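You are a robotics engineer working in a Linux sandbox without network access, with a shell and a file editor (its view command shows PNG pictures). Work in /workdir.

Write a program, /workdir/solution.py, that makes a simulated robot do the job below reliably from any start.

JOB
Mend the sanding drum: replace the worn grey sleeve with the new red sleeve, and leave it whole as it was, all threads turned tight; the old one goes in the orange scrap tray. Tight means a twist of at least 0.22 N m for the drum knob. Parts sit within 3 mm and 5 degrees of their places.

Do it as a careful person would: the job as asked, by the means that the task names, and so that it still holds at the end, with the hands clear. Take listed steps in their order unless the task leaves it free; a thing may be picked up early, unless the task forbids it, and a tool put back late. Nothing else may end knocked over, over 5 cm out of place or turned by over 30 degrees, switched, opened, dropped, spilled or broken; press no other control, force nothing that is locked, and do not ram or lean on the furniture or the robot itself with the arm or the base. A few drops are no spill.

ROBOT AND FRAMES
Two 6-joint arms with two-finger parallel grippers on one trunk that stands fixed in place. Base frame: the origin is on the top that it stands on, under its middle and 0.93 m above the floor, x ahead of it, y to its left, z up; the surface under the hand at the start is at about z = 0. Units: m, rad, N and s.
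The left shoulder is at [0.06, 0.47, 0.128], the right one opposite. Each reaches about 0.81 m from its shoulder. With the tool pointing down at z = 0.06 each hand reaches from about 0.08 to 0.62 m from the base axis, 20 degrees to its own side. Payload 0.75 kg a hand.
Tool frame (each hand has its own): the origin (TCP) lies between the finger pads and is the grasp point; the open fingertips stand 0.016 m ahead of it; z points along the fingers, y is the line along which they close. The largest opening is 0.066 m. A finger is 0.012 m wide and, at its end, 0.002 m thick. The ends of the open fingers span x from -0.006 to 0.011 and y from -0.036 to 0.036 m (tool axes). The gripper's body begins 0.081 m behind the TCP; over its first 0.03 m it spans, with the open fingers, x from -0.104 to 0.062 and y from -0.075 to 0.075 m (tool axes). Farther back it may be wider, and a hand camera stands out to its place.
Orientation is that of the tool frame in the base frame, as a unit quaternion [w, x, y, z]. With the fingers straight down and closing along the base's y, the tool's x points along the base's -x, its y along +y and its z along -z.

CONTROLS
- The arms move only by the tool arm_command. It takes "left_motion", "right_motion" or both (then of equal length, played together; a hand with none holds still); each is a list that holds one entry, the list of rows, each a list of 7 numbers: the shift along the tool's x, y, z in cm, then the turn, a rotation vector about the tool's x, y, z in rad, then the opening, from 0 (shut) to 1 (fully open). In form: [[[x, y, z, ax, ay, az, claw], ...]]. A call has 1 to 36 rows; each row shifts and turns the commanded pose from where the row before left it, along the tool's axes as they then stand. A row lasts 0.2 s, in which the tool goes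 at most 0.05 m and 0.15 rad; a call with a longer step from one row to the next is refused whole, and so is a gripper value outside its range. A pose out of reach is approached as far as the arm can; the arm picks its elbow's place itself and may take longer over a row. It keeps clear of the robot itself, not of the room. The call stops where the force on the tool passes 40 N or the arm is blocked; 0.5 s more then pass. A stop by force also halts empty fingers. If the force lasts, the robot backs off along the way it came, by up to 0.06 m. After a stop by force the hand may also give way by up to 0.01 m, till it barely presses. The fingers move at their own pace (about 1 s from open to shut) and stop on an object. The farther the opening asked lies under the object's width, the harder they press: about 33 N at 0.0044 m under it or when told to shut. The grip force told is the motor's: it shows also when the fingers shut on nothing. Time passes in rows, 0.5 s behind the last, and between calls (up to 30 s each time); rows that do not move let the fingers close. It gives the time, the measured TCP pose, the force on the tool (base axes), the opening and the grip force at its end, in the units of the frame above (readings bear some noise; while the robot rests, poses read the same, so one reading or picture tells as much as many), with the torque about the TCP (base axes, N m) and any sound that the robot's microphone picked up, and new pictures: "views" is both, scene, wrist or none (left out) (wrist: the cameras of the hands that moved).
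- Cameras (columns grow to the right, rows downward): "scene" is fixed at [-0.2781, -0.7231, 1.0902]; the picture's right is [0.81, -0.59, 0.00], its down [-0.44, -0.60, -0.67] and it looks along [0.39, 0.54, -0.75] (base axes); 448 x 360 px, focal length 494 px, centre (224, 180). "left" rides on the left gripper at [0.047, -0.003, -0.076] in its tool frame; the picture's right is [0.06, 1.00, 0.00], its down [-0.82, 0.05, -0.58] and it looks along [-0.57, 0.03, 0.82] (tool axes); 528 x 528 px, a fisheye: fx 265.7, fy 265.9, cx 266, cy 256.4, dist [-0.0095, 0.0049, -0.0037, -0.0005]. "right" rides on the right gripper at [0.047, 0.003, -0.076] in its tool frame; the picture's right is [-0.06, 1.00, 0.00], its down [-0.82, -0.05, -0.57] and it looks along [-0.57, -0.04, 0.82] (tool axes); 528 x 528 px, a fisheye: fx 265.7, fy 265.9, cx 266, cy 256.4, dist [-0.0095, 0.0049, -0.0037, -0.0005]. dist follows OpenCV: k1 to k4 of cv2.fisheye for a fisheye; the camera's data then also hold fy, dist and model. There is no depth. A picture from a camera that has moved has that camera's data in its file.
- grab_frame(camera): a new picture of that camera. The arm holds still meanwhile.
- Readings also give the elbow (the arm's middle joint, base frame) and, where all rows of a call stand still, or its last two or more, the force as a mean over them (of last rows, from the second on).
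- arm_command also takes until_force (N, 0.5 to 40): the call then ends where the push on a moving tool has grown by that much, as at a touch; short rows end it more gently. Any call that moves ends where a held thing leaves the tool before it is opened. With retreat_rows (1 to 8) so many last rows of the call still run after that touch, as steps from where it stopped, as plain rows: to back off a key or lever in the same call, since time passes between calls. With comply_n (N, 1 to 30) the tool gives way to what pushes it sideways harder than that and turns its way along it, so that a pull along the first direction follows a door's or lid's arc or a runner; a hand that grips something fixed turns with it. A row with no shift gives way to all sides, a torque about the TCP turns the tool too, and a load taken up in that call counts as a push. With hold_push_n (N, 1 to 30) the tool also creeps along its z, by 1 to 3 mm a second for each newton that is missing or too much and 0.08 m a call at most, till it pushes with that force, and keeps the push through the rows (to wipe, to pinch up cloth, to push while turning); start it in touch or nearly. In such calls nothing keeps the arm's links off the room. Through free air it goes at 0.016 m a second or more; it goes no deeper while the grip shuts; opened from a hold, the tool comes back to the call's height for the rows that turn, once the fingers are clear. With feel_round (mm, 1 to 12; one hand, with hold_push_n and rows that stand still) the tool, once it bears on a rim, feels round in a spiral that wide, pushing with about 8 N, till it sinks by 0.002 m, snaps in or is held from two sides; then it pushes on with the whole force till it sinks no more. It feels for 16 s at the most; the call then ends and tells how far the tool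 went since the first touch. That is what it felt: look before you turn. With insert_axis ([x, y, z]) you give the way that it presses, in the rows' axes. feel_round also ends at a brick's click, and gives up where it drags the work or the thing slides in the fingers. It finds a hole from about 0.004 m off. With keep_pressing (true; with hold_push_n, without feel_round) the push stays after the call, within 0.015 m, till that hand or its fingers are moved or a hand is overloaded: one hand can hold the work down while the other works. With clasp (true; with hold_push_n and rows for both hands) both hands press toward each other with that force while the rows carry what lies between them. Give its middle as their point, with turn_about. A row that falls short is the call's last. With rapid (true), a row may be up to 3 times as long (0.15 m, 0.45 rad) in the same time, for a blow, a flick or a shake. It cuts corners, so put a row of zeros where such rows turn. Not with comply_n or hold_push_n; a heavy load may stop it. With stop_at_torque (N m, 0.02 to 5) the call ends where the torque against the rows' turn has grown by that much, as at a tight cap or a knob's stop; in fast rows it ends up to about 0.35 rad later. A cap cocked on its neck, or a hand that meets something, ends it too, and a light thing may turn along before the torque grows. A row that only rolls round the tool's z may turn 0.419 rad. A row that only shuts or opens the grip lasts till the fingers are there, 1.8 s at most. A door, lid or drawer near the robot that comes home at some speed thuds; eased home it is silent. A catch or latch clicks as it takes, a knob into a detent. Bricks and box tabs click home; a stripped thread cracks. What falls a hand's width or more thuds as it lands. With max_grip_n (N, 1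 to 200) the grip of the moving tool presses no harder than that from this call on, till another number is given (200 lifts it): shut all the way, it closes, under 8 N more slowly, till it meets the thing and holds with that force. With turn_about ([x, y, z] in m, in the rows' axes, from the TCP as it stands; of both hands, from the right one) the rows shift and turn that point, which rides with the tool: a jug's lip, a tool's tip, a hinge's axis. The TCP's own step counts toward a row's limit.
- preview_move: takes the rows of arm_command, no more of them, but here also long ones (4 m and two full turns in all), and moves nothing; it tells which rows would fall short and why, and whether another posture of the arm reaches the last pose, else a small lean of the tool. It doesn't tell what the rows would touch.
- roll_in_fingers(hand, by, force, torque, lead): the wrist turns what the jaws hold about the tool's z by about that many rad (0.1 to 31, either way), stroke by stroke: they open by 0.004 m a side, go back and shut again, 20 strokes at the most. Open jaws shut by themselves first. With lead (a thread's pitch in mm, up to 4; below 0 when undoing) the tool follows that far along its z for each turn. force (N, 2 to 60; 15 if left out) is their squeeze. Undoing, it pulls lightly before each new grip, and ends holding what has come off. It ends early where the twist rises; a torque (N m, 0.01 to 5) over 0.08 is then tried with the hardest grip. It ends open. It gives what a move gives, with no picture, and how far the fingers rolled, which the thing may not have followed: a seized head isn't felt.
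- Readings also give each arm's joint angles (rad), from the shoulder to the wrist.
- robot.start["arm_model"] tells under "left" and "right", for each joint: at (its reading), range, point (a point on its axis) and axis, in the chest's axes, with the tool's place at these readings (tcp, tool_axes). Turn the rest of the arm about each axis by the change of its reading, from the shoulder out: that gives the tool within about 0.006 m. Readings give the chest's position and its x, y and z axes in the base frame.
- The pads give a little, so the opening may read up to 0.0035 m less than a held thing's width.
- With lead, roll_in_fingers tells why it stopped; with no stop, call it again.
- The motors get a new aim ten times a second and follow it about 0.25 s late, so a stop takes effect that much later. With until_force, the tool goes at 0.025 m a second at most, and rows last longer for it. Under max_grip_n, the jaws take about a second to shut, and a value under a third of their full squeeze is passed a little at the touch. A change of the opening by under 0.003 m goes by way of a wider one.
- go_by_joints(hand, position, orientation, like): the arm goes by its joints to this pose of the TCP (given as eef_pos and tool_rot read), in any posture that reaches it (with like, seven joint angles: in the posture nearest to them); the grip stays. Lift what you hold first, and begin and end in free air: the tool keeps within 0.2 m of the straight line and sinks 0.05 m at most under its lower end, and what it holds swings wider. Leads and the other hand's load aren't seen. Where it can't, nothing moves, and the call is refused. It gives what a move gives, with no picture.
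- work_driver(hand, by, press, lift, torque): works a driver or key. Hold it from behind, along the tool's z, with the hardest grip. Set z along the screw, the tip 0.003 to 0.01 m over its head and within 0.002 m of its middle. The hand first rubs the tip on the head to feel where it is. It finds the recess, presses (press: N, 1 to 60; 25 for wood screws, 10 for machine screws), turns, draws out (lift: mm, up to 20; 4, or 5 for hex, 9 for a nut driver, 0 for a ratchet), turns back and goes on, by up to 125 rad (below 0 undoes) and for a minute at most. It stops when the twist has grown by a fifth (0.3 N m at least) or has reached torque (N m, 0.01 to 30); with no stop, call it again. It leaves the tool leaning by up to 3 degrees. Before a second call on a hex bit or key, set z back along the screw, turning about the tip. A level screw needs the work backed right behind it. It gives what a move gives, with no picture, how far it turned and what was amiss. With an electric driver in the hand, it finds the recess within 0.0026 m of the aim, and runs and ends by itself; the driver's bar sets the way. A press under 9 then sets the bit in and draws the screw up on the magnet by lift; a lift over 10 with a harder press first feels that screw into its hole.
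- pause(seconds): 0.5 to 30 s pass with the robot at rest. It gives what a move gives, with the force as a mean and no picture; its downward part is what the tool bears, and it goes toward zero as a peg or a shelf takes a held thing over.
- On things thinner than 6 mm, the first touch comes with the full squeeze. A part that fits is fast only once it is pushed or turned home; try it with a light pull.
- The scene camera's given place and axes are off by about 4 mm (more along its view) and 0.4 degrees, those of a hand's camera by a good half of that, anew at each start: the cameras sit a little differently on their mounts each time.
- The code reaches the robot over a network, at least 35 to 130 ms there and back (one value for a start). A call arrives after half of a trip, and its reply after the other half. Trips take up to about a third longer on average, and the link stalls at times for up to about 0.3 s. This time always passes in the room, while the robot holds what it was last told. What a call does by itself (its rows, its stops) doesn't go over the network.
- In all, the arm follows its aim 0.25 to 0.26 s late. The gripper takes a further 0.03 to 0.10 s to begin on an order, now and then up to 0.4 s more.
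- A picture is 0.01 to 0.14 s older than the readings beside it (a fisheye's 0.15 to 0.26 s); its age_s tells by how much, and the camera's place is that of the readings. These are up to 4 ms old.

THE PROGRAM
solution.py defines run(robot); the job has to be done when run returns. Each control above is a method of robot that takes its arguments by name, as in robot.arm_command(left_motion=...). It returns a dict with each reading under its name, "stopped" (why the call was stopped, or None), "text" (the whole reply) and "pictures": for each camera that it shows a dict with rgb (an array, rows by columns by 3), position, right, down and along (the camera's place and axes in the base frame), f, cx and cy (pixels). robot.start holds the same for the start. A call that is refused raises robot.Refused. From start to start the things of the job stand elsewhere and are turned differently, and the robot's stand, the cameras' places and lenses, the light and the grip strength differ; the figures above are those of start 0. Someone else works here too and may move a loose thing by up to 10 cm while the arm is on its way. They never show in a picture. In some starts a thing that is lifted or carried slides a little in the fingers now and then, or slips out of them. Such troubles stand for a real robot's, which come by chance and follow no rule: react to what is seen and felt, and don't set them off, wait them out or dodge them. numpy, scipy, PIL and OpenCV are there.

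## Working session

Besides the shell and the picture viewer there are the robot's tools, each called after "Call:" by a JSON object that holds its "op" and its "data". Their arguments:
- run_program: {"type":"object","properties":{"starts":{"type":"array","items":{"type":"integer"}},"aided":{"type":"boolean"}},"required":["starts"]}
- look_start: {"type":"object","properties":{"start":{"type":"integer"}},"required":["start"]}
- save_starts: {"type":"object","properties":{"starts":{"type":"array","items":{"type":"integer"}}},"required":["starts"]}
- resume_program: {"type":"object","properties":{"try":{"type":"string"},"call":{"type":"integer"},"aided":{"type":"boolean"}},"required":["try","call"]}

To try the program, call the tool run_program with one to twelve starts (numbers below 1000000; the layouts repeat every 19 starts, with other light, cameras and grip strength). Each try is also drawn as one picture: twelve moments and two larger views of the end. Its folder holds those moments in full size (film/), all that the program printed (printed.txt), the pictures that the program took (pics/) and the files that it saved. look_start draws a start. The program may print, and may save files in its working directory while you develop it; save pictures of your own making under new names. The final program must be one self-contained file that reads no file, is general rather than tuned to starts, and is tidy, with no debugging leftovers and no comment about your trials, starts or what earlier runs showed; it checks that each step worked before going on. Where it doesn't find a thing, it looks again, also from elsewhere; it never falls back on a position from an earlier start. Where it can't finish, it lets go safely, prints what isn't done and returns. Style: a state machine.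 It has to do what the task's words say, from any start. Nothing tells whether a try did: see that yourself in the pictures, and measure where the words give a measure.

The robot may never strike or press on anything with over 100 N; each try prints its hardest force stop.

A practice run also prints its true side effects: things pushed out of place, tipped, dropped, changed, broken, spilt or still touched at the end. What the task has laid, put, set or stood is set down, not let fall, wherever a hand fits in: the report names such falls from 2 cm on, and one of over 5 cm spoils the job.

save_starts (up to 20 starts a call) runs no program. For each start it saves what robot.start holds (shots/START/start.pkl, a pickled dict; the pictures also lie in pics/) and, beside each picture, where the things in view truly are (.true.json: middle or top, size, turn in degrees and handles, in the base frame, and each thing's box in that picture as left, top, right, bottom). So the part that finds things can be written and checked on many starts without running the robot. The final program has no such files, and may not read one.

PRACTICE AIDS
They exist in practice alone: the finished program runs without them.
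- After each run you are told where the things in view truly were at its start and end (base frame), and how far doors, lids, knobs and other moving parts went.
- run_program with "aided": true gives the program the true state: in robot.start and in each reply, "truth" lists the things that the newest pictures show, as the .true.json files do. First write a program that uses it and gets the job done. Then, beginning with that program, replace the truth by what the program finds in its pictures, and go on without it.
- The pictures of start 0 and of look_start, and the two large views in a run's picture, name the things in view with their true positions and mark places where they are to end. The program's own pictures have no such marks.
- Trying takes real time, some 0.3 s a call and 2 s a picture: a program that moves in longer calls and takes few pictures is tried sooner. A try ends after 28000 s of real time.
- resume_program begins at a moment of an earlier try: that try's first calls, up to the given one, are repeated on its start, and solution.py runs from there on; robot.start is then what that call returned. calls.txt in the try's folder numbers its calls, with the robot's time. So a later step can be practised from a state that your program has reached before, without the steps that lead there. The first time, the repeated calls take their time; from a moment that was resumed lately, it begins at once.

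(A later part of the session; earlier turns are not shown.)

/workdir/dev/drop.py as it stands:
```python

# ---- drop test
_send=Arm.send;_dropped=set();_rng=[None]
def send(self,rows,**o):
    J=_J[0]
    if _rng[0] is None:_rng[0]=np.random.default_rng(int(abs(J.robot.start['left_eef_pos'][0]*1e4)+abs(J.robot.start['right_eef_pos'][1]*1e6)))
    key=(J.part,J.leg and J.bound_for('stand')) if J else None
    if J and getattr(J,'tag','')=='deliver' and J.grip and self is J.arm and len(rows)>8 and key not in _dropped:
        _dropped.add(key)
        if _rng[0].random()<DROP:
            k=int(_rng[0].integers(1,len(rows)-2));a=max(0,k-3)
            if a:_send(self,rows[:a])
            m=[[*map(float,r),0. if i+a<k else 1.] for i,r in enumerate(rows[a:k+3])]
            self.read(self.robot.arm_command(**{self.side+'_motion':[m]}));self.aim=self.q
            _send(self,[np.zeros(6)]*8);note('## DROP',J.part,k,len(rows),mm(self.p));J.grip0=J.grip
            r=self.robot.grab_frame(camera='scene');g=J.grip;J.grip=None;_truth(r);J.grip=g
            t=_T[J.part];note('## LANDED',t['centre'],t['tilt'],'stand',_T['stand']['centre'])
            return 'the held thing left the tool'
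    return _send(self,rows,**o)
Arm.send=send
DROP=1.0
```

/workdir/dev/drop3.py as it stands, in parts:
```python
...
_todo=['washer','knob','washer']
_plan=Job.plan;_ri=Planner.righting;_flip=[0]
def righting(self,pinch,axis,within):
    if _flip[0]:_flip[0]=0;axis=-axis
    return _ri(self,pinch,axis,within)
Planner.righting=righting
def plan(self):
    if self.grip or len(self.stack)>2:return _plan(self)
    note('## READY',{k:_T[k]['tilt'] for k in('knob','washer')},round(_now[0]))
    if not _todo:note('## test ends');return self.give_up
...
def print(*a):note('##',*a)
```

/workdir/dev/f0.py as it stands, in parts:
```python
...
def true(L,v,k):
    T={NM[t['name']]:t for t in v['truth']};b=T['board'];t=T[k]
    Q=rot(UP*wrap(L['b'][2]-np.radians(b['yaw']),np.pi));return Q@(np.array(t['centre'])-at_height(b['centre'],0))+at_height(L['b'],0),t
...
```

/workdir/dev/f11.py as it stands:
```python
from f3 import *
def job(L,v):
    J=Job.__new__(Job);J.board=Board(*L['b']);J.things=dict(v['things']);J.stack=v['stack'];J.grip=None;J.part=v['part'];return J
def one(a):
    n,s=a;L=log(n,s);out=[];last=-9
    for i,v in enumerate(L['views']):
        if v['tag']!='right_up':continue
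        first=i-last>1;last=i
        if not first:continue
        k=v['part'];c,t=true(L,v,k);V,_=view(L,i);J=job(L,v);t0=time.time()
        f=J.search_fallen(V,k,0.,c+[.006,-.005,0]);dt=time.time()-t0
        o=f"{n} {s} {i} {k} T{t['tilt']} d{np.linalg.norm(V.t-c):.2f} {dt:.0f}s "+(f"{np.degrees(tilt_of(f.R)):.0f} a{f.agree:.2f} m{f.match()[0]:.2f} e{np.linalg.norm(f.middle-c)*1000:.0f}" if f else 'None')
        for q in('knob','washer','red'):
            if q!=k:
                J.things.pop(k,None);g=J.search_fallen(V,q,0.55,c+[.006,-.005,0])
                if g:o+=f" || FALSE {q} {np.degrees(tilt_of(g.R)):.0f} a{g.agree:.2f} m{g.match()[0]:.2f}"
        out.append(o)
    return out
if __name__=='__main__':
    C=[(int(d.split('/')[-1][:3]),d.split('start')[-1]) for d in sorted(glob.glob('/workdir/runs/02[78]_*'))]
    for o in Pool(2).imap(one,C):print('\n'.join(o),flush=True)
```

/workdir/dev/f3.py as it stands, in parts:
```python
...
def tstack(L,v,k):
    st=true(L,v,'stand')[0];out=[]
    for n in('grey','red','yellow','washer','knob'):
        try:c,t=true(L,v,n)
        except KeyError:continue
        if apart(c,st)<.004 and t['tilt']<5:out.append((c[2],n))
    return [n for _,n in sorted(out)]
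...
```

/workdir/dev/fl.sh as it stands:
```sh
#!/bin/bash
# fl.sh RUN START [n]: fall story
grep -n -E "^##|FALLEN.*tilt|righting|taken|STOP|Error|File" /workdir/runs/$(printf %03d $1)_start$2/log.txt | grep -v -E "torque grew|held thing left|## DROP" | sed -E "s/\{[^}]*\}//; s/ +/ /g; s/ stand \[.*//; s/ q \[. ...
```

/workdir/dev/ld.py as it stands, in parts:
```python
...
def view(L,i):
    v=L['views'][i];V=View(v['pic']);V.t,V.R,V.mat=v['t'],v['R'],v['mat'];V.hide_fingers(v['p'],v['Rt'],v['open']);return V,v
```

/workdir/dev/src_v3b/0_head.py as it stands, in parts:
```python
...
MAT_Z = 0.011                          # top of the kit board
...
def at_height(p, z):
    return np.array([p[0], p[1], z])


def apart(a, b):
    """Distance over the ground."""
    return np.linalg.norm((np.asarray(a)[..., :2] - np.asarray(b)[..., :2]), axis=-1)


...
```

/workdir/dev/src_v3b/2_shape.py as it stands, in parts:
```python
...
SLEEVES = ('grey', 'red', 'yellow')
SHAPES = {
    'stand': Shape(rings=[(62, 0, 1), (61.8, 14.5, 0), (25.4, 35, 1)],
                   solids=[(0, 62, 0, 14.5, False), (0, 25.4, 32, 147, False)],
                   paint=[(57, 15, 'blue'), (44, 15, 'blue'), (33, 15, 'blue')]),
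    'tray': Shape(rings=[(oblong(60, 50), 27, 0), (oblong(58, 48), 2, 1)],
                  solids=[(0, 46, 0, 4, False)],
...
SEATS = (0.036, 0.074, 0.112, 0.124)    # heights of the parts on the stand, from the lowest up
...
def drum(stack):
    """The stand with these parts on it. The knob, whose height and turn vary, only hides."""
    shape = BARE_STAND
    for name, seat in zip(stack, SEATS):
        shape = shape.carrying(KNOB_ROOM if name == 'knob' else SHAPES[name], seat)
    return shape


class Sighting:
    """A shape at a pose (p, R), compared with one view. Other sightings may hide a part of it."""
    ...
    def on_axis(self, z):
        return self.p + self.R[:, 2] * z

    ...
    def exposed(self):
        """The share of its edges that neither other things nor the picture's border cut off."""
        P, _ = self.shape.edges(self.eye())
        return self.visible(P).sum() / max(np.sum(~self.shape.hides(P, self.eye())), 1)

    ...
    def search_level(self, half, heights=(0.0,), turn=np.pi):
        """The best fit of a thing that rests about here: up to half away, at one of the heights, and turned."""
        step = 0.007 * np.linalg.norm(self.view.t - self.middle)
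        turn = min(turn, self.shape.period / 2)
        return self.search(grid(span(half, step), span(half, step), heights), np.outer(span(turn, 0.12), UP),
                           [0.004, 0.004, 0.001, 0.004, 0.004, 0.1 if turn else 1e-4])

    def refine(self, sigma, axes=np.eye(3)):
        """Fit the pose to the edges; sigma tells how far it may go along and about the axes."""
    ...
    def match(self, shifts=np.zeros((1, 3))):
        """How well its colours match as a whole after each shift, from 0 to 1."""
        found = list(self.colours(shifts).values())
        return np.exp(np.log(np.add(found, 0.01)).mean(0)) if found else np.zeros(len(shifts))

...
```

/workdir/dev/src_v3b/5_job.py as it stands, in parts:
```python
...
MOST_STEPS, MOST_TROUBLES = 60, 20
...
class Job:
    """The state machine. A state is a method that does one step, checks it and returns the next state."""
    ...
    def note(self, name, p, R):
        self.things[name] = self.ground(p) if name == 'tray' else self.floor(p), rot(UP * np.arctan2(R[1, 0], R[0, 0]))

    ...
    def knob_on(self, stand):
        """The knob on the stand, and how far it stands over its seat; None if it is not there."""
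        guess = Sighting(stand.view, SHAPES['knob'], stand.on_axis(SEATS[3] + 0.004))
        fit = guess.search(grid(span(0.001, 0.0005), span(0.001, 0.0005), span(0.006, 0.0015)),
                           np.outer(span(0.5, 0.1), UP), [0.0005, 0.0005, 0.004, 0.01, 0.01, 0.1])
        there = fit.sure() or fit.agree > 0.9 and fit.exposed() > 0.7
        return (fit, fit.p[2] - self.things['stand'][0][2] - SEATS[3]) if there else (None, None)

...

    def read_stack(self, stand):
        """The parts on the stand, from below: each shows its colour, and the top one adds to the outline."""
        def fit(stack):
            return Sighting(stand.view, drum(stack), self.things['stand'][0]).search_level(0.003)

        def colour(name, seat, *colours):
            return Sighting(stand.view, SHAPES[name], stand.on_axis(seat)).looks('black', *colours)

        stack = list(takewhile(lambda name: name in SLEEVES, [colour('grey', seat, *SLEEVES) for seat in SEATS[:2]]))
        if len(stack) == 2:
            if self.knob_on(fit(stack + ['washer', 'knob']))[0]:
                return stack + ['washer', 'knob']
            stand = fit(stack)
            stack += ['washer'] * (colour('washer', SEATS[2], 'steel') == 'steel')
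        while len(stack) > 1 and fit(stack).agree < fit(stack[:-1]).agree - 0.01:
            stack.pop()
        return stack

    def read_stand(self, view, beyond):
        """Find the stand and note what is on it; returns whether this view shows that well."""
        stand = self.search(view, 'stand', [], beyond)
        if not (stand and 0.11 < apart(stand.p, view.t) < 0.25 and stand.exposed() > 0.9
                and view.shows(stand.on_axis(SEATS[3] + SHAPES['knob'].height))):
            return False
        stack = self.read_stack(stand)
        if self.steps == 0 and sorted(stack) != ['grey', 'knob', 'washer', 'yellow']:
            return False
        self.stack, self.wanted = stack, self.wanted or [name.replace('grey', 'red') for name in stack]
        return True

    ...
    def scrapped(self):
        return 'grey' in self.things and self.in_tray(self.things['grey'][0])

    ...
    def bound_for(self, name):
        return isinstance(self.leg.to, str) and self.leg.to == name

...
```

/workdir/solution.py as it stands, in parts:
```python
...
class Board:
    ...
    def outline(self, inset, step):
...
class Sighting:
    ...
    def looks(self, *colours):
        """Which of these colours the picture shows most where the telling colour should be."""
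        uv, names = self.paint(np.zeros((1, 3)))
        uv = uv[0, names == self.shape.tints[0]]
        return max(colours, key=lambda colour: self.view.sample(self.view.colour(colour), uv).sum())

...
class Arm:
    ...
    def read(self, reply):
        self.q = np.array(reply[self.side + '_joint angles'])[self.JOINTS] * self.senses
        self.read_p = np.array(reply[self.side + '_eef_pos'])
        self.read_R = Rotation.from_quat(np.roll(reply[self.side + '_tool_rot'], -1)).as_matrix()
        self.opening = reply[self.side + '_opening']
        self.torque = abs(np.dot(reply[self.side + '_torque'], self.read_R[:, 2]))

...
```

```bash
cd /workdir/dev && cat > g6.py <<'E'
from f11 import *
def one(a):
    n,s=a;out=[]
    try:L=log(n,s)
    except Exception:return out
    for i,v in enumerate(L['views']):
        if v['tag'] not in('survey','fetch') or v['grip'] is not None:continue
        try:c,t=true(L,v,'washer');st=at_height(true(L,v,'stand')[0],MAT_Z);k,_=true(L,v,'knob')
        except KeyError:continue
        if apart(c,st)>.03 or c[2]<.1 or(apart(k,st)<.03 and k[2]>.1):continue
        V,_=view(L,i)
        if v['tag']=='survey' and not(.11<apart(st,V.t)<.25):continue
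        if v['tag']=='fetch' and v['part']!='washer':continue
        stack=[x for x in tstack(L,v,'') if x in SLEEVES]
        if len(stack)<2:continue
        S=Sighting(V,drum(stack+['washer']),st).search_level(.003);S0=Sighting(V,drum(stack),st).search_level(.003)
        W=Sighting(V,SHAPES['washer'],S0.on_axis(SEATS[2])).refine([.001,.001,.001,.01,.01,1e-4])
        out.append((n,s,i,v['tag'],t['tilt'],round(np.linalg.norm(V.t-c),2),round(W.agree,2),round(W.match()[0],2),round(S.agree-S0.agree,2),round(W.exposed(),2)))
    return out
if __name__=='__main__':
    C=[(int(d.split('/')[-1][:3]),d.split('start')[-1]) for d in sorted(glob.glob('/workdir/runs/*')) if d.split('/')[-1][:3] in('021','026','027','029','031')]
    R=sum(Pool(2).map(one,C,1),[]);pickle.dump(R,open('g6.pkl','wb'))
    for tag in('survey','fetch'):
        r=np.array([x[6:8] for x in R if x[3]==tag and x[4]<5]);print(tag,'seated',len(r),np.percentile(r,[0,5,25,50],axis=0).round(2).T.tolist())
        print([x for x in R if x[3]==tag and x[4]<5 and x[6]<.72][:12])
        print(tag,'cocked',[(x[0],x[2],x[4],float(x[6]),float(x[7])) for x in R if x[3]==tag and x[4]>=5])
E
timeout 575 python g6.py | sed 's/np.float[0-9]*//g' | cut -c1-2500
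```

```text
survey seated 236 [[0.0, 0.0, 0.71, 0.76], [0.0, 0.0, 0.61, 0.71]]
[(21, '0', 23, 'survey', 0, (0.29), 0.0, (0.0), (0.01), (0.09)), (21, '0', 34, 'survey', 0, (0.29), 0.0, (0.0), (0.03), (0.11)), (21, '1', 25, 'survey', 0, (0.33), 0.0, (0.0), (0.0), (0.0)), (21, '1', 26, 'survey', 0, (0.29), 0.0, (0.0), (0.0), (0.0)), (21, '1', 33, 'survey', 0, (0.3), (0.69), (0.81), (0.04), (1.0)), (21, '1', 35, 'survey', 0, (0.29), 0.0, (0.0), (0.0), (0.0)), (21, '1', 36, 'survey', 0, (0.32), 0.0, (0.0), (0.0), (0.0)), (21, '13', 30, 'survey', 0, (0.32), 0.0, (0.74), (0.05), (0.13)), (21, '13', 39, 'survey', 0, (0.32), 0.0, (0.74), (0.07), (0.15)), (21, '18', 20, 'survey', 0, (0.29), (0.7), (0.75), (0.05), (1.0)), (21, '18', 21, 'survey', 0, (0.33), 0.0, (0.0), (0.0), (0.0)), (21, '18', 22, 'survey', 0, (0.29), 0.0, (0.0), (0.0), (0.0))]
survey cocked [(21, 23, 57, 0.51, 0.5199999809265137), (29, 37, 57, 0.45, 0.7900000214576721), (29, 40, 80, 0.52, 0.3700000047683716), (29, 42, 80, 0.48, 0.09000000357627869), (29, 43, 80, 0.54, 0.10000000149011612), (29, 44, 80, 0.48, 0.3799999952316284), (29, 45, 80, 0.57, 0.36000001430511475), (29, 46, 80, 0.0, 0.0), (29, 51, 80, 0.56, 0.10000000149011612), (29, 52, 80, 0.5, 0.3700000047683716), (29, 53, 80, 0.51, 0.36000001430511475), (29, 55, 80, 0.61, 0.10999999940395355), (29, 56, 80, 0.0, 0.0), (29, 57, 80, 0.9, 0.09000000357627869), (31, 25, 54, 0.57, 0.27000001072883606), (31, 26, 54, 0.66, 0.14000000059604645), (31, 27, 54, 0.71, 0.11999999731779099), (31, 28, 54, 0.58, 0.6299999952316284)]
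fetch seated 87 [[0.6, 0.64, 0.71, 0.75], [0.54, 0.58, 0.69, 0.75]]
[(21, '16', 21, 'fetch', 0, (0.11), (0.65), (0.72), (0.15), (0.92)), (21, '3', 37, 'fetch', 0, (0.12), (0.65), (0.76), (0.15), (0.94)), (21, '7', 21, 'fetch', 0, (0.12), (0.71), (0.82), (0.17), (0.91)), (26, '3025', 23, 'fetch', 0, (0.11), (0.7), (0.7), (0.18), (0.91)), (26, '3026', 24, 'fetch', 0, (0.11), (0.66), (0.6), (0.2), (0.91)), (26, '3031', 23, 'fetch', 0, (0.11), (0.64), (0.62), (0.21), (0.92)), (27, '16', 32, 'fetch', 0, (0.11), (0.71), (0.74), (0.11), (0.9)), (29, '0', 52, 'fetch', 0, (0.1), (0.68), (0.68), (0.17), (0.9)), (29, '1', 61, 'fetch', 0, (0.12), (0.68), (0.58), (0.13), (0.95)), (29, '16', 35, 'fetch', 0, (0.11), (0.63), (0.72), (0.1), (0.91)), (29, '5', 49, 'fetch', 0, (0.11), (0.67), (0.55), (0.17), (0.91)), (29, '5', 52, 'fetch', 0, (0.17), (0.7), (0.73), (0.2), (1.0))]
fetch cocked [(21, 24, 57, 0.52, 0.4399999976158142), (21, 25, 58, 0.5, 0.3100000023841858), (29, 38, 57, 0.48, 0.5099999904632568), (29, 39, 58, 0.5, 0.41999998688697815), (31, 29, 54, 0.5, 0.3799999952316284), (31, 30, 55, 0.44, 0.36000001430511475)]
```

```bash
cd /workdir/dev && python - <<'E'
import pickle,numpy as np
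R=pickle.load(open('g6.pkl','rb'))
r=np.array([x[6:10] for x in R if x[3]=='survey' and x[4]<5 and x[9]>.8],float);print(len(r));print(np.sort(r[:,0])[:20]);print(np.sort(r[:,1])[:20].round(2));print(np.sort(r[:,2])[:12])
E
```

```text
171
[0.65 0.67 0.68 0.68 0.69 0.69 0.69 0.69 0.7  0.7  0.7  0.7  0.7  0.7
 0.7  0.7  0.7  0.7  0.7  0.71]
[0.43 0.44 0.45 0.47 0.47 0.48 0.49 0.5  0.53 0.53 0.54 0.55 0.55 0.55
 0.56 0.56 0.57 0.57 0.58 0.58]
[0.01 0.01 0.02 0.02 0.02 0.02 0.02 0.02 0.02 0.03 0.03 0.03]
```

```bash
cd /workdir && python - <<'E'
p='src/5_job.py';s=open(p).read()
a=s.index("    def read_stack");b=s.index("    def read_stand")
s=s[:a]+'''    def read_stack(self, stand):
        """The parts on the stand, from below: each shows its colour, and the top one adds to the outline."""
        def fit(stack):
            return Sighting(stand.view, drum(stack), self.things['stand'][0]).search_level(0.003)

        colours = [Sighting(stand.view, SHAPES['grey'], stand.on_axis(z)).looks('black', *SLEEVES) for z in SEATS[:2]]
        stack = list(takewhile(lambda name: name in SLEEVES, colours))
        if len(stack) == 2:
            if self.knob_on(fit(stack + ['washer', 'knob']))[0]:
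                return stack + ['washer', 'knob']
            washer = Sighting(stand.view, SHAPES['washer'], fit(stack).on_axis(SEATS[2]))
            if washer.looks('black', 'steel') == 'steel':
                washer.refine([0.001, 0.001, 0.001, 0.01, 0.01, 1e-4])
                if self.part != 'washer' or washer.agree > 0.62 and washer.match()[0] > 0.3:      # not cocked
                    stack.append('washer')
        while len(stack) > 1 and fit(stack).agree < fit(stack[:-1]).agree - 0.01:
            stack.pop()
        return stack

'''+s[b:]
open(p,'w').write(s)
s=open('dev/drop.py').read()
s=s.replace("key=(J.part,J.leg and J.bound_for('stand')) if J else None","key=J.part if J else None").replace("k=int(_rng[0].integers(1,len(rows)-2))","k=int(_rng[0].integers(2,7))")
s+='''_plan=Job.plan
def plan(self):
    if self.scrapped():note('## test ends');return self.give_up
    return _plan(self)
plan.__name__='plan';Job.plan=plan
MOST_STEPS=20;MOST_TROUBLES=12
def print(*a):note('##',*a)
'''
open('dev/drop4.py','w').write(s)
E
./mk.sh dev && cat dev/drop4.py >> solution.py
```

```text
1841 solution.py
```

Call:
{"op": "run_program", "data": {"starts": [16,14,3,9], "aided": true}}

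```text
start 16: the program ran to its end; ended at 630 s after 152 calls; force stops 0; side effects: none; picture: runs/032_start16/film.png
truly, at the start (base frame, m): sanding drum stand middle [0.371, 0.067, 0.079], turned -86.0 degrees; new red sleeve middle [0.221, 0.134, 0.03], turned -113.0 degrees; yellow sleeve middle [0.371, 0.067, 0.104], turned -86.0 degrees; flange washer middle [0.371, 0.067, 0.129], turned -86.0 degrees; drum knob middle [0.371, 0.067, 0.146], turned -86.0 degrees; worn grey sleeve middle [0.371, 0.067, 0.066], turned -86.0 degrees; scrap top [0.294, -0.164, 0.015], turned -89.0 degrees; orange scrap tray middle [0.294, -0.164, 0.025], turned -89.0 degrees; sanding drum kit board middle [0.341, 0.057, 0.006], turned -89.0 degrees; sanding drum leaflet middle [0.663, 0.013, 0.133], turned -91.0 degrees
truly, at the end (base frame, m): sanding drum stand middle [0.371, 0.067, 0.079], turned -86.0 degrees; new red sleeve middle [0.214, 0.134, 0.03], turned -105.0 degrees; yellow sleeve middle [0.371, 0.068, 0.104], turned -86.0 degrees; flange washer middle [0.371, 0.068, 0.129], turned -86.0 degrees; worn grey sleeve middle [0.371, 0.068, 0.066], turned -86.0 degrees; scrap top [0.294, -0.164, 0.015], turned -89.0 degrees; long cardboard box middle [0.34, -0.68, 0.1], turned -178.0 degrees; orange scrap tray middle [0.294, -0.164, 0.025], turned -89.0 degrees; spare bar lamp middle [0.128, 0.767, 0.011], turned -172.0 degrees

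start 14: the program ran to its end; ended at 530 s after 258 calls; force stops 0; side effects: none; picture: runs/032_start14/film.png
truly, at the start (base frame, m): sanding drum stand middle [0.264, -0.058, 0.079], turned -112.0 degrees; new red sleeve middle [0.236, 0.162, 0.03], turned -115.0 degrees; yellow sleeve middle [0.264, -0.058, 0.104], turned -112.0 degrees; flange washer middle [0.264, -0.058, 0.129], turned -112.0 degrees; drum knob middle [0.264, -0.058, 0.146], turned -112.0 degrees; worn grey sleeve middle [0.264, -0.058, 0.066], turned -112.0 degrees; scrap top [0.186, -0.258, 0.015], turned -94.0 degrees; orange scrap tray middle [0.186, -0.258, 0.025], turned -94.0 degrees; sanding drum kit board middle [0.25, -0.042, 0.006], turned -94.0 degrees; sanding drum leaflet middle [0.578, -0.146, 0.133], turned -94.0 degrees
truly, at the end (base frame, m): sanding drum stand middle [0.264, -0.058, 0.079], turned -111.0 degrees; new red sleeve middle [0.236, 0.162, 0.03], turned -115.0 degrees; yellow sleeve middle [0.137, 0.064, 0.03], turned -100.0 degrees; flange washer middle [0.331, -0.326, 0.017], turned -29.0 degrees; drum knob middle [0.298, -0.19, 0.023], turned 168.0 degrees; worn grey sleeve middle [0.188, -0.259, 0.034], turned -101.0 degrees; scrap top [0.186, -0.258, 0.015], turned -94.0 degrees; long cardboard box middle [0.29, -0.73, 0.1], turned -178.0 degrees; orange scrap tray middle [0.186, -0.258, 0.025], turned -94.0 degrees; sanding drum leaflet middle [0.578, -0.146, 0.133], turned -94.0 degrees; spare bar lamp middle [0.078, 0.717, 0.011], turned -172.0 degrees
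truly, parts that move: end chest top drawer slides from 0 (shut) to 420 (open) mm: 0 at the start, 0 to 0 on the way, 0 at the end

start 3: the program ran to its end; ended at 566 s after 297 calls; force stops 0; side effects: none; picture: runs/032_start3/film.png
truly, at the start (base frame, m): sanding drum stand middle [0.266, -0.056, 0.079], turned -89.0 degrees; new red sleeve middle [0.264, 0.087, 0.03], turned -26.0 degrees; yellow sleeve middle [0.266, -0.056, 0.104], turned -89.0 degrees; flange washer middle [0.266, -0.056, 0.129], turned -89.0 degrees; drum knob middle [0.266, -0.056, 0.146], turned -89.0 degrees; worn grey sleeve middle [0.266, -0.056, 0.066], turned -89.0 degrees; scrap top [0.264, -0.213, 0.015], turned -82.0 degrees; orange scrap tray middle [0.264, -0.213, 0.025], turned -82.0 degrees; sanding drum kit board middle [0.283, 0.012, 0.006], turned -82.0 degrees; sanding drum leaflet middle [0.64, -0.02, 0.133], turned -96.0 degrees
truly, at the end (base frame, m): sanding drum stand middle [0.266, -0.056, 0.079], turned -85.0 degrees; new red sleeve middle [0.264, 0.087, 0.03], turned -26.0 degrees; yellow sleeve middle [0.176, 0.076, 0.03], turned -88.0 degrees; flange washer middle [0.378, -0.099, 0.017], turned -83.0 degrees; drum knob middle [0.39, -0.194, 0.023], turned 1.0 degrees; worn grey sleeve middle [0.262, -0.213, 0.034], turned -87.0 degrees; scrap top [0.264, -0.213, 0.015], turned -82.0 degrees; long cardboard box middle [0.34, -0.68, 0.1], turned -178.0 degrees; orange scrap tray middle [0.264, -0.213, 0.025], turned -82.0 degrees; spare bar lamp middle [0.128, 0.767, 0.011], turned -172.0 degrees
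truly, parts that move: end chest top drawer slides from 0 (shut) to 420 (open) mm: 0 at the start, 0 to 0 on the way, 0 at the end

start 9: the program ran to its end; ended at 498 s after 275 calls; force stops 0; side effects: none; picture: runs/032_start9/film.png
truly, at the start (base frame, m): sanding drum stand middle [0.282, -0.033, 0.079], turned -87.0 degrees; new red sleeve middle [0.171, 0.103, 0.03], turned 110.0 degrees; yellow sleeve middle [0.282, -0.033, 0.104], turned -87.0 degrees; flange washer middle [0.282, -0.033, 0.129], turned -87.0 degrees; drum knob middle [0.282, -0.033, 0.146], turned -87.0 degrees; worn grey sleeve middle [0.282, -0.033, 0.066], turned -87.0 degrees; scrap top [0.254, -0.205, 0.015], turned -84.0 degrees; orange scrap tray middle [0.254, -0.205, 0.025], turned -84.0 degrees; sanding drum kit board middle [0.28, 0.019, 0.006], turned -84.0 degrees; sanding drum leaflet middle [0.631, 0.073, 0.133], turned -86.0 degrees
truly, at the end (base frame, m): sanding drum stand middle [0.279, -0.032, 0.079], turned -59.0 degrees; new red sleeve middle [0.171, 0.103, 0.03], turned 110.0 degrees; yellow sleeve middle [0.173, -0.113, 0.03], turned -107.0 degrees; flange washer middle [0.389, -0.093, 0.017], turned -66.0 degrees; drum knob middle [0.381, -0.192, 0.023], turned -179.0 degrees; worn grey sleeve middle [0.253, -0.204, 0.034], turned -63.0 degrees; scrap top [0.254, -0.205, 0.015], turned -84.0 degrees; long cardboard box middle [0.34, -0.68, 0.1], turned -178.0 degrees; orange scrap tray middle [0.254, -0.205, 0.025], turned -84.0 degrees; spare bar lamp middle [0.128, 0.767, 0.011], turned -172.0 degrees
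```

```bash
cd /workdir; for s in 16 14 3 9; do echo "-- $s"; dev/fl.sh 32 $s 24 130; done; grep -n "sight stand" runs/032_start9/log.txt | awk '{print $1, $(NF-2)}' | awk '$2!=p{printf "%s %s; ",$1,$2}{p=$2}'
```

```text
-- 16
111:LANDED [0.016, 0.218, 0.016] 56
245:Not all things are in sight.
248:Not done: put the red on the drum; put the knob on the drum; tighten the knob; put the grey in the tray
-- 14
110:LANDED [0.264, -0.058, 0.154] 0
168:LANDED [0.322, -0.169, 0.032] 42
207: FALLEN CLOSE washer 0.87  tilt 42 err [1.1, 1.6, -1.4] T tilt 42 16.0
209: righting right [196. 14. -28.]
215: taken [4.1, 0.0, 7.0] [ 0.48 -0.01 -0.88]
234: FALLEN CLOSE washer 0.86  tilt 3 err [-1.8, -0.8, 1.7] T tilt 0 48.0
250:LANDED [0.264, -0.058, 0.104] 0
302:LANDED [0.264, -0.058, 0.066] 0
339:test ends
342:Not done: put the red on the drum; put the yellow on the drum; put the washer on the drum; put the knob on the drum; tighten t
-- 3
136:LANDED [0.266, -0.056, 0.154] 0
207:LANDED [0.267, -0.055, 0.13] 3
278:LANDED [0.266, -0.056, 0.104] 0
336:LANDED [0.267, -0.055, 0.066] 0
378:test ends
381:Not done: put the red on the drum; put the yellow on the drum; put the washer on the drum; put the knob on the drum; tighten t
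-- 9
112:LANDED [0.279, -0.032, 0.154] 0
195:LANDED [0.279, -0.032, 0.129] 0
250:LANDED [0.279, -0.033, 0.104] 0
308:LANDED [0.28, -0.032, 0.066] 0
350:test ends
353:Not done: put the red on the drum; put the yellow on the drum; put the washer on the drum; put the knob on the drum; tighten t
9: -87.0; 40: -86.0; 62: -84.0; 95: -82.0; 105: -81.0; 142: -73.0; 154: -59.0; 
```

```bash
cd /workdir && sed -n '84,166p' runs/032_start9/log.txt | grep -v -E "sight (tray|red|knob)" | sed -E "s/ +/ /g; s/ off \[.*F/ F/; s/\{[^}]*\}//; s/ x[01]\.[0-9]+//; s/ elb.*//" | cut -c1-150
```

```text
 sight stand 0.88  [277.2, -32.9, 10.3] tilt 0 err [-0.1, -1.6, -1.2] T[0.282, -0.032, 0.079] -84.0 tilt 0
 on knob 0.93  [276.9, -33.4, 139.9] tilt 0 err [-0.1, -2.1, -0.6] T[0.282, -0.032, 0.152] -165.0 tilt 0 rise 4.9
 roll 5.38 j6 -2.426 T 0.04 o 0.0555 p [277.1, -32.0, 167.8]
 [14] t142 r n 126 p [275.9, -31.5, 168.0] ax [0.4 0.4] yaw -77 F [2.4, 3.6, 0.2]
 sight stand 0.90  [276.6, -32.6, 10.7] tilt 0 err [-0.3, -1.3, -0.8] T[0.282, -0.032, 0.079] -84.0 tilt 0
 on knob 0.96  [276.8, -33.0, 140.1] tilt 1 err [-0.3, -1.6, -0.4] T[0.282, -0.032, 0.152] -165.0 tilt 0 rise 5.1
 jaws 0.0362 0.0368 p [275.8, -32.5, 166.1]
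 roll -5.86 j6 2.946 T 0.04 o 0.0393 p [274.8, -31.8, 168.0]
== unscrew knob t=153 real=241
 jaws 0.056 0.0564 p [273.2, -33.4, 168.1]
 [15] t154 r n 155 p [274.5, -34.0, 168.0] ax [-0.3 -0.2] yaw -129 F [1.4, 3.1, -1.8]
 sight stand 0.85  [273.8, -32.2, 10.6] tilt 0 err [-0.2, -1.2, -0.9] T[0.279, -0.032, 0.079] -82.0 tilt 0
 on knob 0.97  [273.8, -32.4, 141.3] tilt 0 err [-0.2, -1.1, -0.2] T[0.279, -0.032, 0.153] 151.0 tilt 0 rise 6.3
 roll 5.38 j6 -2.421 T 0.03 o 0.0564 p [275.0, -34.9, 168.7]
 [16] t158 r n 126 p [274.4, -34.5, 168.8] ax [-0.4 0. ] yaw -76 F [3.6, 6.4, 1.6]
 sight stand 0.92  [273.8, -32.3, 10.6] tilt 0 err [-0.3, -1.0, -0.9] T[0.279, -0.032, 0.079] -82.0 tilt 0
 on knob 0.92  [274.2, -32.6, 141.1] tilt 0 err [0.1, -1.3, -0.4] T[0.279, -0.032, 0.153] 151.0 tilt 0 rise 6.1
 jaws 0 0.0344 p [273.9, -31.0, 170.6]
 roll -5.61 j6 2.944 T 0.01 o 0.0344 p [274.6, -31.4, 173.6]
 [17] t170 r n 160 p [275.1, -32.0, 181.0] ax [0.6 0.7] yaw -129 F [-0.8, -1.5, -4.5]
 held knob 0.99  [274.1, -32.9, 151.6] tilt 1 err [0.0, -1.8, -0.9] T[0.279, -0.032, 0.164] 111.0 tilt 1 in tool [-1.8, -0.2, 29.4]
 sight stand 0.83  [274.0, -32.4, 10.4] tilt 0 err [-0.1, -1.5, -1.1] T[0.279, -0.032, 0.079] -81.0 tilt 0
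 offset [0.2, 0.2, 141.2]
== lift knob t=170 real=268
 [18] t171 r n 160 p [274.8, -32.5, 186.9] ax [0.6 0.7] yaw -130 F [-4.5, -9.0, -3.2]
 held knob 0.95  [273.8, -33.4, 157.3] tilt 1 err [0.7, -1.3, -2.2] T[0.278, -0.033, 0.171] 110.0 tilt 1 in tool [-1.9, -0.3, 29.5]
== deliver knob t=171 real=273
## DROP knob 4 42 [281.7, -43.3, 217.3]
## LANDED [0.279, -0.032, 0.154] 0 stand [0.279, -0.032, 0.079]
## Trouble in deliver: the right arm stopped: the held thing left the tool
== recover knob t=177 real=279
 jaws 0.056 0.0566 p [281.3, -43.3, 217.6]
== survey knob t=180 real=281
 [19] t187 r n 278 p [261.5, -132.8, 303.8] ax [0.2 1.7] yaw -1 F [4.2, 6.0, 3.3]
 SEARCH stand 0.91  [274.9, -29.3, 10.1] tilt 0 err [0.6, 1.9, -1.4] T[0.279, -0.032, 0.079] -81.0 tilt 0
 on knob 0.98  [274.7, -28.7, 139.6] tilt 0 err [0.7, 2.5, -2.9] T[0.279, -0.032, 0.154] 112.0 tilt 0 rise 4.6
 stack ['grey', 'yellow', 'washer', 'knob']
 sight stand 0.88  [274.5, -30.3, 11.2] tilt 0 err [0.2, 1.4, -0.3] T[0.279, -0.032, 0.079] -81.0 tilt 0
== plan knob t=187 real=291
 leg knob right c1.9 lean 0.0 [0. 0.] [ 0.3778 -0.1906 0.011 ]
== unscrew knob t=187 real=292
 jaws 0.056 0.0566 p [261.3, -133.6, 304.3]
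 [20] t193 r n 151 p [276.9, -30.3, 205.0] ax [ 0. -1.1] yaw 0 F [-5.1, -9.9, -4.6]
 sight stand 0.87  [274.3, -30.3, 10.6] tilt 0 err [0.2, 0.8, -0.9] T[0.279, -0.032, 0.079] -81.0 tilt 0
 roll 1.35 j6 -2.431 T 0.02 o 0.0566 p [276.9, -29.4, 205.7]
 [21] t196 r n 136 p [276.1, -30.3, 191.8] ax [ 0.5 -0.1] yaw -77 F [5.8, 9.1, 3.5]
 sight stand 0.92  [273.9, -32.3, 10.2] tilt 0 err [-0.1, -1.0, -1.3] T[0.279, -0.032, 0.079] -81.0 tilt 0
 on knob 0.93  [274.3, -32.5, 141.4] tilt 0 err [0.2, -1.2, -1.1] T[0.279, -0.032, 0.154] 112.0 tilt 0 rise 6.4
 jaws 0 0.0343 p [274.5, -31.8, 167.4]
 STOP stopped in row 3 (right hand): the torque grew by the amount asked; the commanded pose is now the measured one [-1.2, -3.6, 0.3] 0.04
 roll -5.21 j6 -2.136 T 0.04 o 0.0347 p [275.8, -33.0, 167.3]
== unscrew knob t=204 real=312
 jaws 0.056 0.0558 p [275.8, -32.8, 167.3]
 [22] t206 r n 149 p [275.8, -33.1, 167.4] ax [-0.1 0.1] yaw -61 F [0.5, 0.2, 0.5]
 sight stand 0.91  [274.3, -31.7, 10.9] tilt 0 err [0.3, -0.4, -0.6] T[0.279, -0.032, 0.079] -73.0 tilt 0
 on knob 0.95  [274.9, -32.0, 141.8] tilt 0 err [0.8, -0.6, -0.7] T[0.279, -0.032, 0.154] 117.0 tilt 0 rise 6.8
 roll 0.29 j6 -2.428 T 0.01 o 0.0558 p [275.7, -32.9, 167.4]
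 [23] t207 r n 125 p [275.4, -33.3, 167.2] ax [0.1 0.1] yaw -77 F [0.5, 1.1, 1.0]
 sight stand 0.94  [273.9, -32.0, 11.1] tilt 0 err [-0.3, -0.6, -0.4] T[0.279, -0.032, 0.079] -73.0 tilt 0
 on knob 0.97  [274.2, -32.3, 141.6] tilt 0 err [0.1, -1.0, -0.9] T[0.279, -0.032, 0.154] 117.0 tilt 0 rise 6.6
 jaws 0 0.0341 p [274.3, -32.0, 168.4]
 STOP stopped in row 3 (right hand): the torque grew by the amount asked; the commanded pose is now the measured one [-2.2, -4.8, -0.1] 0.06
 roll -5.16 j6 -1.984 T 0.06 o 0.0344 p [275.9, -33.6, 168.3]
== unscrew knob t=214 real=327
 jaws 0.056 0.0557 p [275.4, -33.2, 168.3]
 [24] t215 r n 162 p [275.0, -32.5, 168.7] ax [0.3 0. ] yaw -53 F [-0.1, -1.0, -0.2]
 sight stand 0.88  [274.0, -31.8, 11.0] tilt 0 err [-0.3, -0.3, -0.5] T[0.279, -0.032, 0.079] -59.0 tilt 0
 on knob 0.98  [274.4, -31.9, 141.9] tilt 1 err [0.3, -0.5, -0.6] T[0.279, -0.032, 0.154] 124.0 tilt 0 rise 6.9
 roll 0.42 j6 -2.426 T 0.03 o 0.0557 p [275.2, -32.3, 168.6]
 [25] t217 r n 126 p [275.4, -32.9, 168.6] ax [0.3 0.1] yaw -77 F [-0.1, -0.7, 0.7]
 sight stand 0.95  [274.0, -32.6, 10.9] tilt 0 err [-0.2, -1.1, -0.6] T[0.279, -0.032, 0.079] -59.0 tilt 0
 on knob 0.91  [274.4, -32.7, 141.6] tilt 0 err [0.4, -1.4, -0.9] T[0.279, -0.032, 0.154] 124.0 tilt 0 rise 6.6
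 jaws 0 0.0345 p [274.2, -32.8, 168.1]
 roll -5.02 j6 2.944 T 0.04 o 0.0345 p [273.4, -32.8, 170.0]
 [26] t231 r n 152 p [273.3, -35.2, 176.0] ax [ 0. -0.4] yaw -129 F [0.7, -0.8, -3.8]
 held knob 0.96  [273.1, -35.5, 150.1] tilt 1 err [0.1, -1.1, -0.4] T[0.278, -0.035, 0.162] 51.0 tilt 0 in tool [-0.3, -0.1, 25.9]
 sight stand 0.83  [273.9, -32.5, 10.8] tilt 0 err [-0.4, -1.7, -0.7] T[0.279, -0.032, 0.079] -59.0 tilt 0
 offset [-0.4, -2.1, 139.4]
== lift knob t=231 real=356
```

```bash
cd /workdir && sed -n '428,490p' runs/031_start3042/log.txt | grep -v -E "sight (tray|red|knob|grey)" | sed -E "s/ +/ /g; s/ off \[.*F/ F/; s/\{[^}]*\}//; s/ x[01]\.[0-9]+//; s/ elb.*//" | cut -c1-160
```

```text
 held knob 0.98  [372.8, -26.3, 150.3] tilt 0 err [-1.3, -0.4, -0.2] T[0.374, -0.028, 0.162] 74.0 tilt 1 in tool [-0.3, -0.2, 28.0]
 sight stand 0.89  [372.3, -25.5, 12.4] tilt 0 err [-0.7, 0.3, 0.9] T[0.373, -0.028, 0.079] -105.0 tilt 0
 offset [0.4, -0.9, 137.9]
 [95] t656 r n 199 p [372.3, -25.2, 176.7] ax [ 0.6 -0.1] yaw -166 F [9.9, 13.1, 3.5]
 held knob 0.97  [372.3, -25.2, 148.7] tilt 0 err [-0.7, -0.4, -1.8] T[0.373, -0.027, 0.162] 74.0 tilt 1 in tool [-0.2, -0.2, 27.9]
 sight stand 0.91  [372.3, -25.7, 12.3] tilt 0 err [-0.7, 0.1, 0.8] T[0.373, -0.028, 0.079] -105.0 tilt 0
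 offset [-0.2, 0.4, 136.4]
 [96] t659 r n 201 p [371.8, -25.4, 173.7] ax [0.8 0.4] yaw -166 F [0.3, -0.1, -2.7]
 held knob 0.95  [372.1, -25.0, 145.9] tilt 1 err [-1.0, -0.4, -0.6] T[0.373, -0.027, 0.158] 74.0 tilt 1 in tool [-0.1, -0.1, 27.8]
 sight stand 0.90  [372.3, -25.8, 12.0] tilt 0 err [-0.7, 0.1, 0.5] T[0.373, -0.028, 0.079] -105.0 tilt 0
 offset [-0.3, 0.6, 133.9]
 [97] t663 r n 206 p [373.0, -25.2, 176.7] ax [0.5 0.1] yaw -166 F [9.2, 13.9, 3.4]
 held knob 0.95  [373.1, -25.0, 148.9] tilt 0 err [0.0, -0.3, -1.6] T[0.373, -0.027, 0.162] 74.0 tilt 1 in tool [-0.1, -0.2, 27.8]
 sight stand 0.87  [372.3, -25.7, 12.2] tilt 0 err [-0.7, 0.1, 0.7] T[0.373, -0.028, 0.079] -105.0 tilt 0
 offset [0.6, 0.6, 136.6]
 [98] t665 r n 200 p [372.3, -26.7, 173.1] ax [0.5 0.2] yaw -166 F [2.1, 2.9, -1.0]
 held knob 0.97  [372.2, -26.5, 145.1] tilt 0 err [-0.8, -0.8, -0.4] T[0.373, -0.028, 0.157] 74.0 tilt 1 in tool [-0.3, -0.2, 28.0]
 sight stand 0.90  [372.3, -25.7, 12.3] tilt 0 err [-0.6, 0.2, 0.8] T[0.373, -0.028, 0.079] -105.0 tilt 0
 offset [-0.3, -1.0, 132.8]
== screw knob t=665 real=1119
 roll 5.38 j6 -2.943 T 0.01 o 0.0341 p [373.0, -27.5, 173.8]
 [99] t670 r n 124 p [373.0, -27.8, 173.5] ax [ 0.4 -0.1] yaw -114 F [7.2, 10.3, 2.4]
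 held knob 0.96  [373.1, -27.7, 145.8] tilt 1 err [-1.0, -1.9, -0.7] T[0.374, -0.028, 0.158] 126.0 tilt 1 in tool [0.1, -0.1, 27.7]
 sight stand 0.83  [372.6, -25.8, 10.2] tilt 0 err [-0.4, -0.1, -1.3] T[0.373, -0.028, 0.079] -105.0 tilt 0
 offset [0.4, -1.8, 135.6]
## Trouble in screw: the knob has come off the stud
== recover knob t=670 real=1130
 [100] t673 r n 136 p [373.1, -26.8, 214.4] ax [2.3 2.3] yaw -114 F [9.9, 13.0, 4.1]
 held knob 0.98  [374.2, -25.5, 186.8] tilt 3 err [-0.3, -0.2, 0.2] T[0.374, -0.028, 0.198] 126.0 tilt 4 in tool [0.2, -0.1, 27.7]
== survey knob t=673 real=1136
 [101] t678 r n 257 p [320.5, -175.0, 296.5] ax [0.4 1. ] yaw 0 F [5.7, 6.8, 3.5]
 held knob 0.98  [320.6, -174.6, 268.8] tilt 1 err [-0.0, 1.8, 0.3] T[0.321, -0.179, 0.28] -120.0 tilt 1 in tool [0.0, -0.1, 27.8]
 sight stand 0.82  [373.0, -24.8, 12.1] tilt 1 err [-0.1, 1.5, 0.6] T[0.373, -0.028, 0.079] -105.0 tilt 0
== plan knob t=678 real=1144
 leg knob right c0.8 lean 0.0 [0. 0.] stand
== deliver knob t=678 real=1144
 [102] t686 r n 239 p [376.0, -26.3, 208.2] ax [2. 2.4] yaw -166 F [10.0, 13.6, 4.5]
 held knob 0.99  [376.5, -25.1, 180.2] tilt 3 err [-0.9, -0.8, 0.7] T[0.377, -0.027, 0.191] 74.0 tilt 3 in tool [-0.5, -0.2, 28.0]
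 sight stand 0.77  [373.1, -25.0, 8.9] tilt 1 err [-0.8, 0.6, -2.6] T[0.373, -0.028, 0.079] -105.0 tilt 0
== fit knob t=686 real=1155
 [103] t694 r n 207 p [372.8, -24.6, 179.4] ax [0.7 0.1] yaw -166 F [3.0, 3.9, -0.2]
 held knob 0.96  [372.8, -24.5, 151.5] tilt 0 err [-1.3, -0.8, -1.0] T[0.374, -0.026, 0.164] 74.0 tilt 1 in tool [-0.4, -0.1, 27.9]
 sight stand 0.88  [372.3, -25.6, 12.3] tilt 0 err [-0.7, 0.1, 0.8] T[0.373, -0.028, 0.079] -105.0 tilt 0
 offset [0.4, 1.2, 139.2]
 [104] t698 r n 203 p [372.5, -25.8, 177.4] ax [ 0.5 -0.4] yaw -166 F [-9.6, -13.0, -6.7]
 held knob 0.97  [372.2, -25.9, 149.4] tilt 1 err [-0.8, -1.1, -0.1] T[0.373, -0.027, 0.161] 74.0 tilt 1 in tool [-0.5, -0.1, 28.0]
 sight stand 0.90  [372.3, -25.6, 12.5] tilt 0 err [-0.8, 0.1, 1.0] T[0.373, -0.028, 0.079] -105.0 tilt 0
 offset [-0.1, -0.3, 137.0]
 [105] t701 r n 213 p [373.3, -24.8, 173.7] ax [1.2 0.7] yaw -166 F [8.6, 12.7, 6.4]
 held knob 0.96  [373.6, -24.4, 145.9] tilt 1 err [-0.6, -0.8, -0.6] T[0.374, -0.026, 0.158] 74.0 tilt 2 in tool [-0.3, -0.1, 27.8]
 sight stand 0.87  [372.3, -25.7, 12.0] tilt 0 err [-0.7, -0.0, 0.5] T[0.373, -0.028, 0.079] -105.0 tilt 0
 offset [1.1, 1.4, 133.9]
 [106] t708 r n 215 p [372.4, -25.9, 180.2] ax [0.7 0.3] yaw -166 F [5.0, 7.0, -0.1]
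 held knob 0.98  [372.3, -25.7, 152.3] tilt 0 err [-0.8, -1.0, -0.2] T[0.373, -0.027, 0.164] 74.0 tilt 1 in tool [-0.4, -0.2, 27.9]
 sight stand 0.88  [372.3, -25.7, 12.2] tilt 0 err [-0.8, 0.1, 0.7] T[0.373, -0.028, 0.079] -105.0 tilt 0
 offset [-0.0, -0.1, 140.1]
 [107] t711 r n 194 p [371.8, -26.4, 169.6] ax [0.5 0.4] yaw -166 F [9.0, 14.1, 4.4]
 held knob 0.96  [371.6, -26.3, 141.7] tilt 1 err [-1.4, -0.5, -0.8] T[0.373, -0.028, 0.154] 74.0 tilt 0 in tool [-0.6, -0.1, 27.9]
 sight stand 0.89  [372.4, -25.9, 12.2] tilt 0 err [-0.7, -0.1, 0.7] T[0.373, -0.028, 0.079] -105.0 tilt 0
 offset [-0.9, -0.4, 129.5]
== screw knob t=711 real=1194
```

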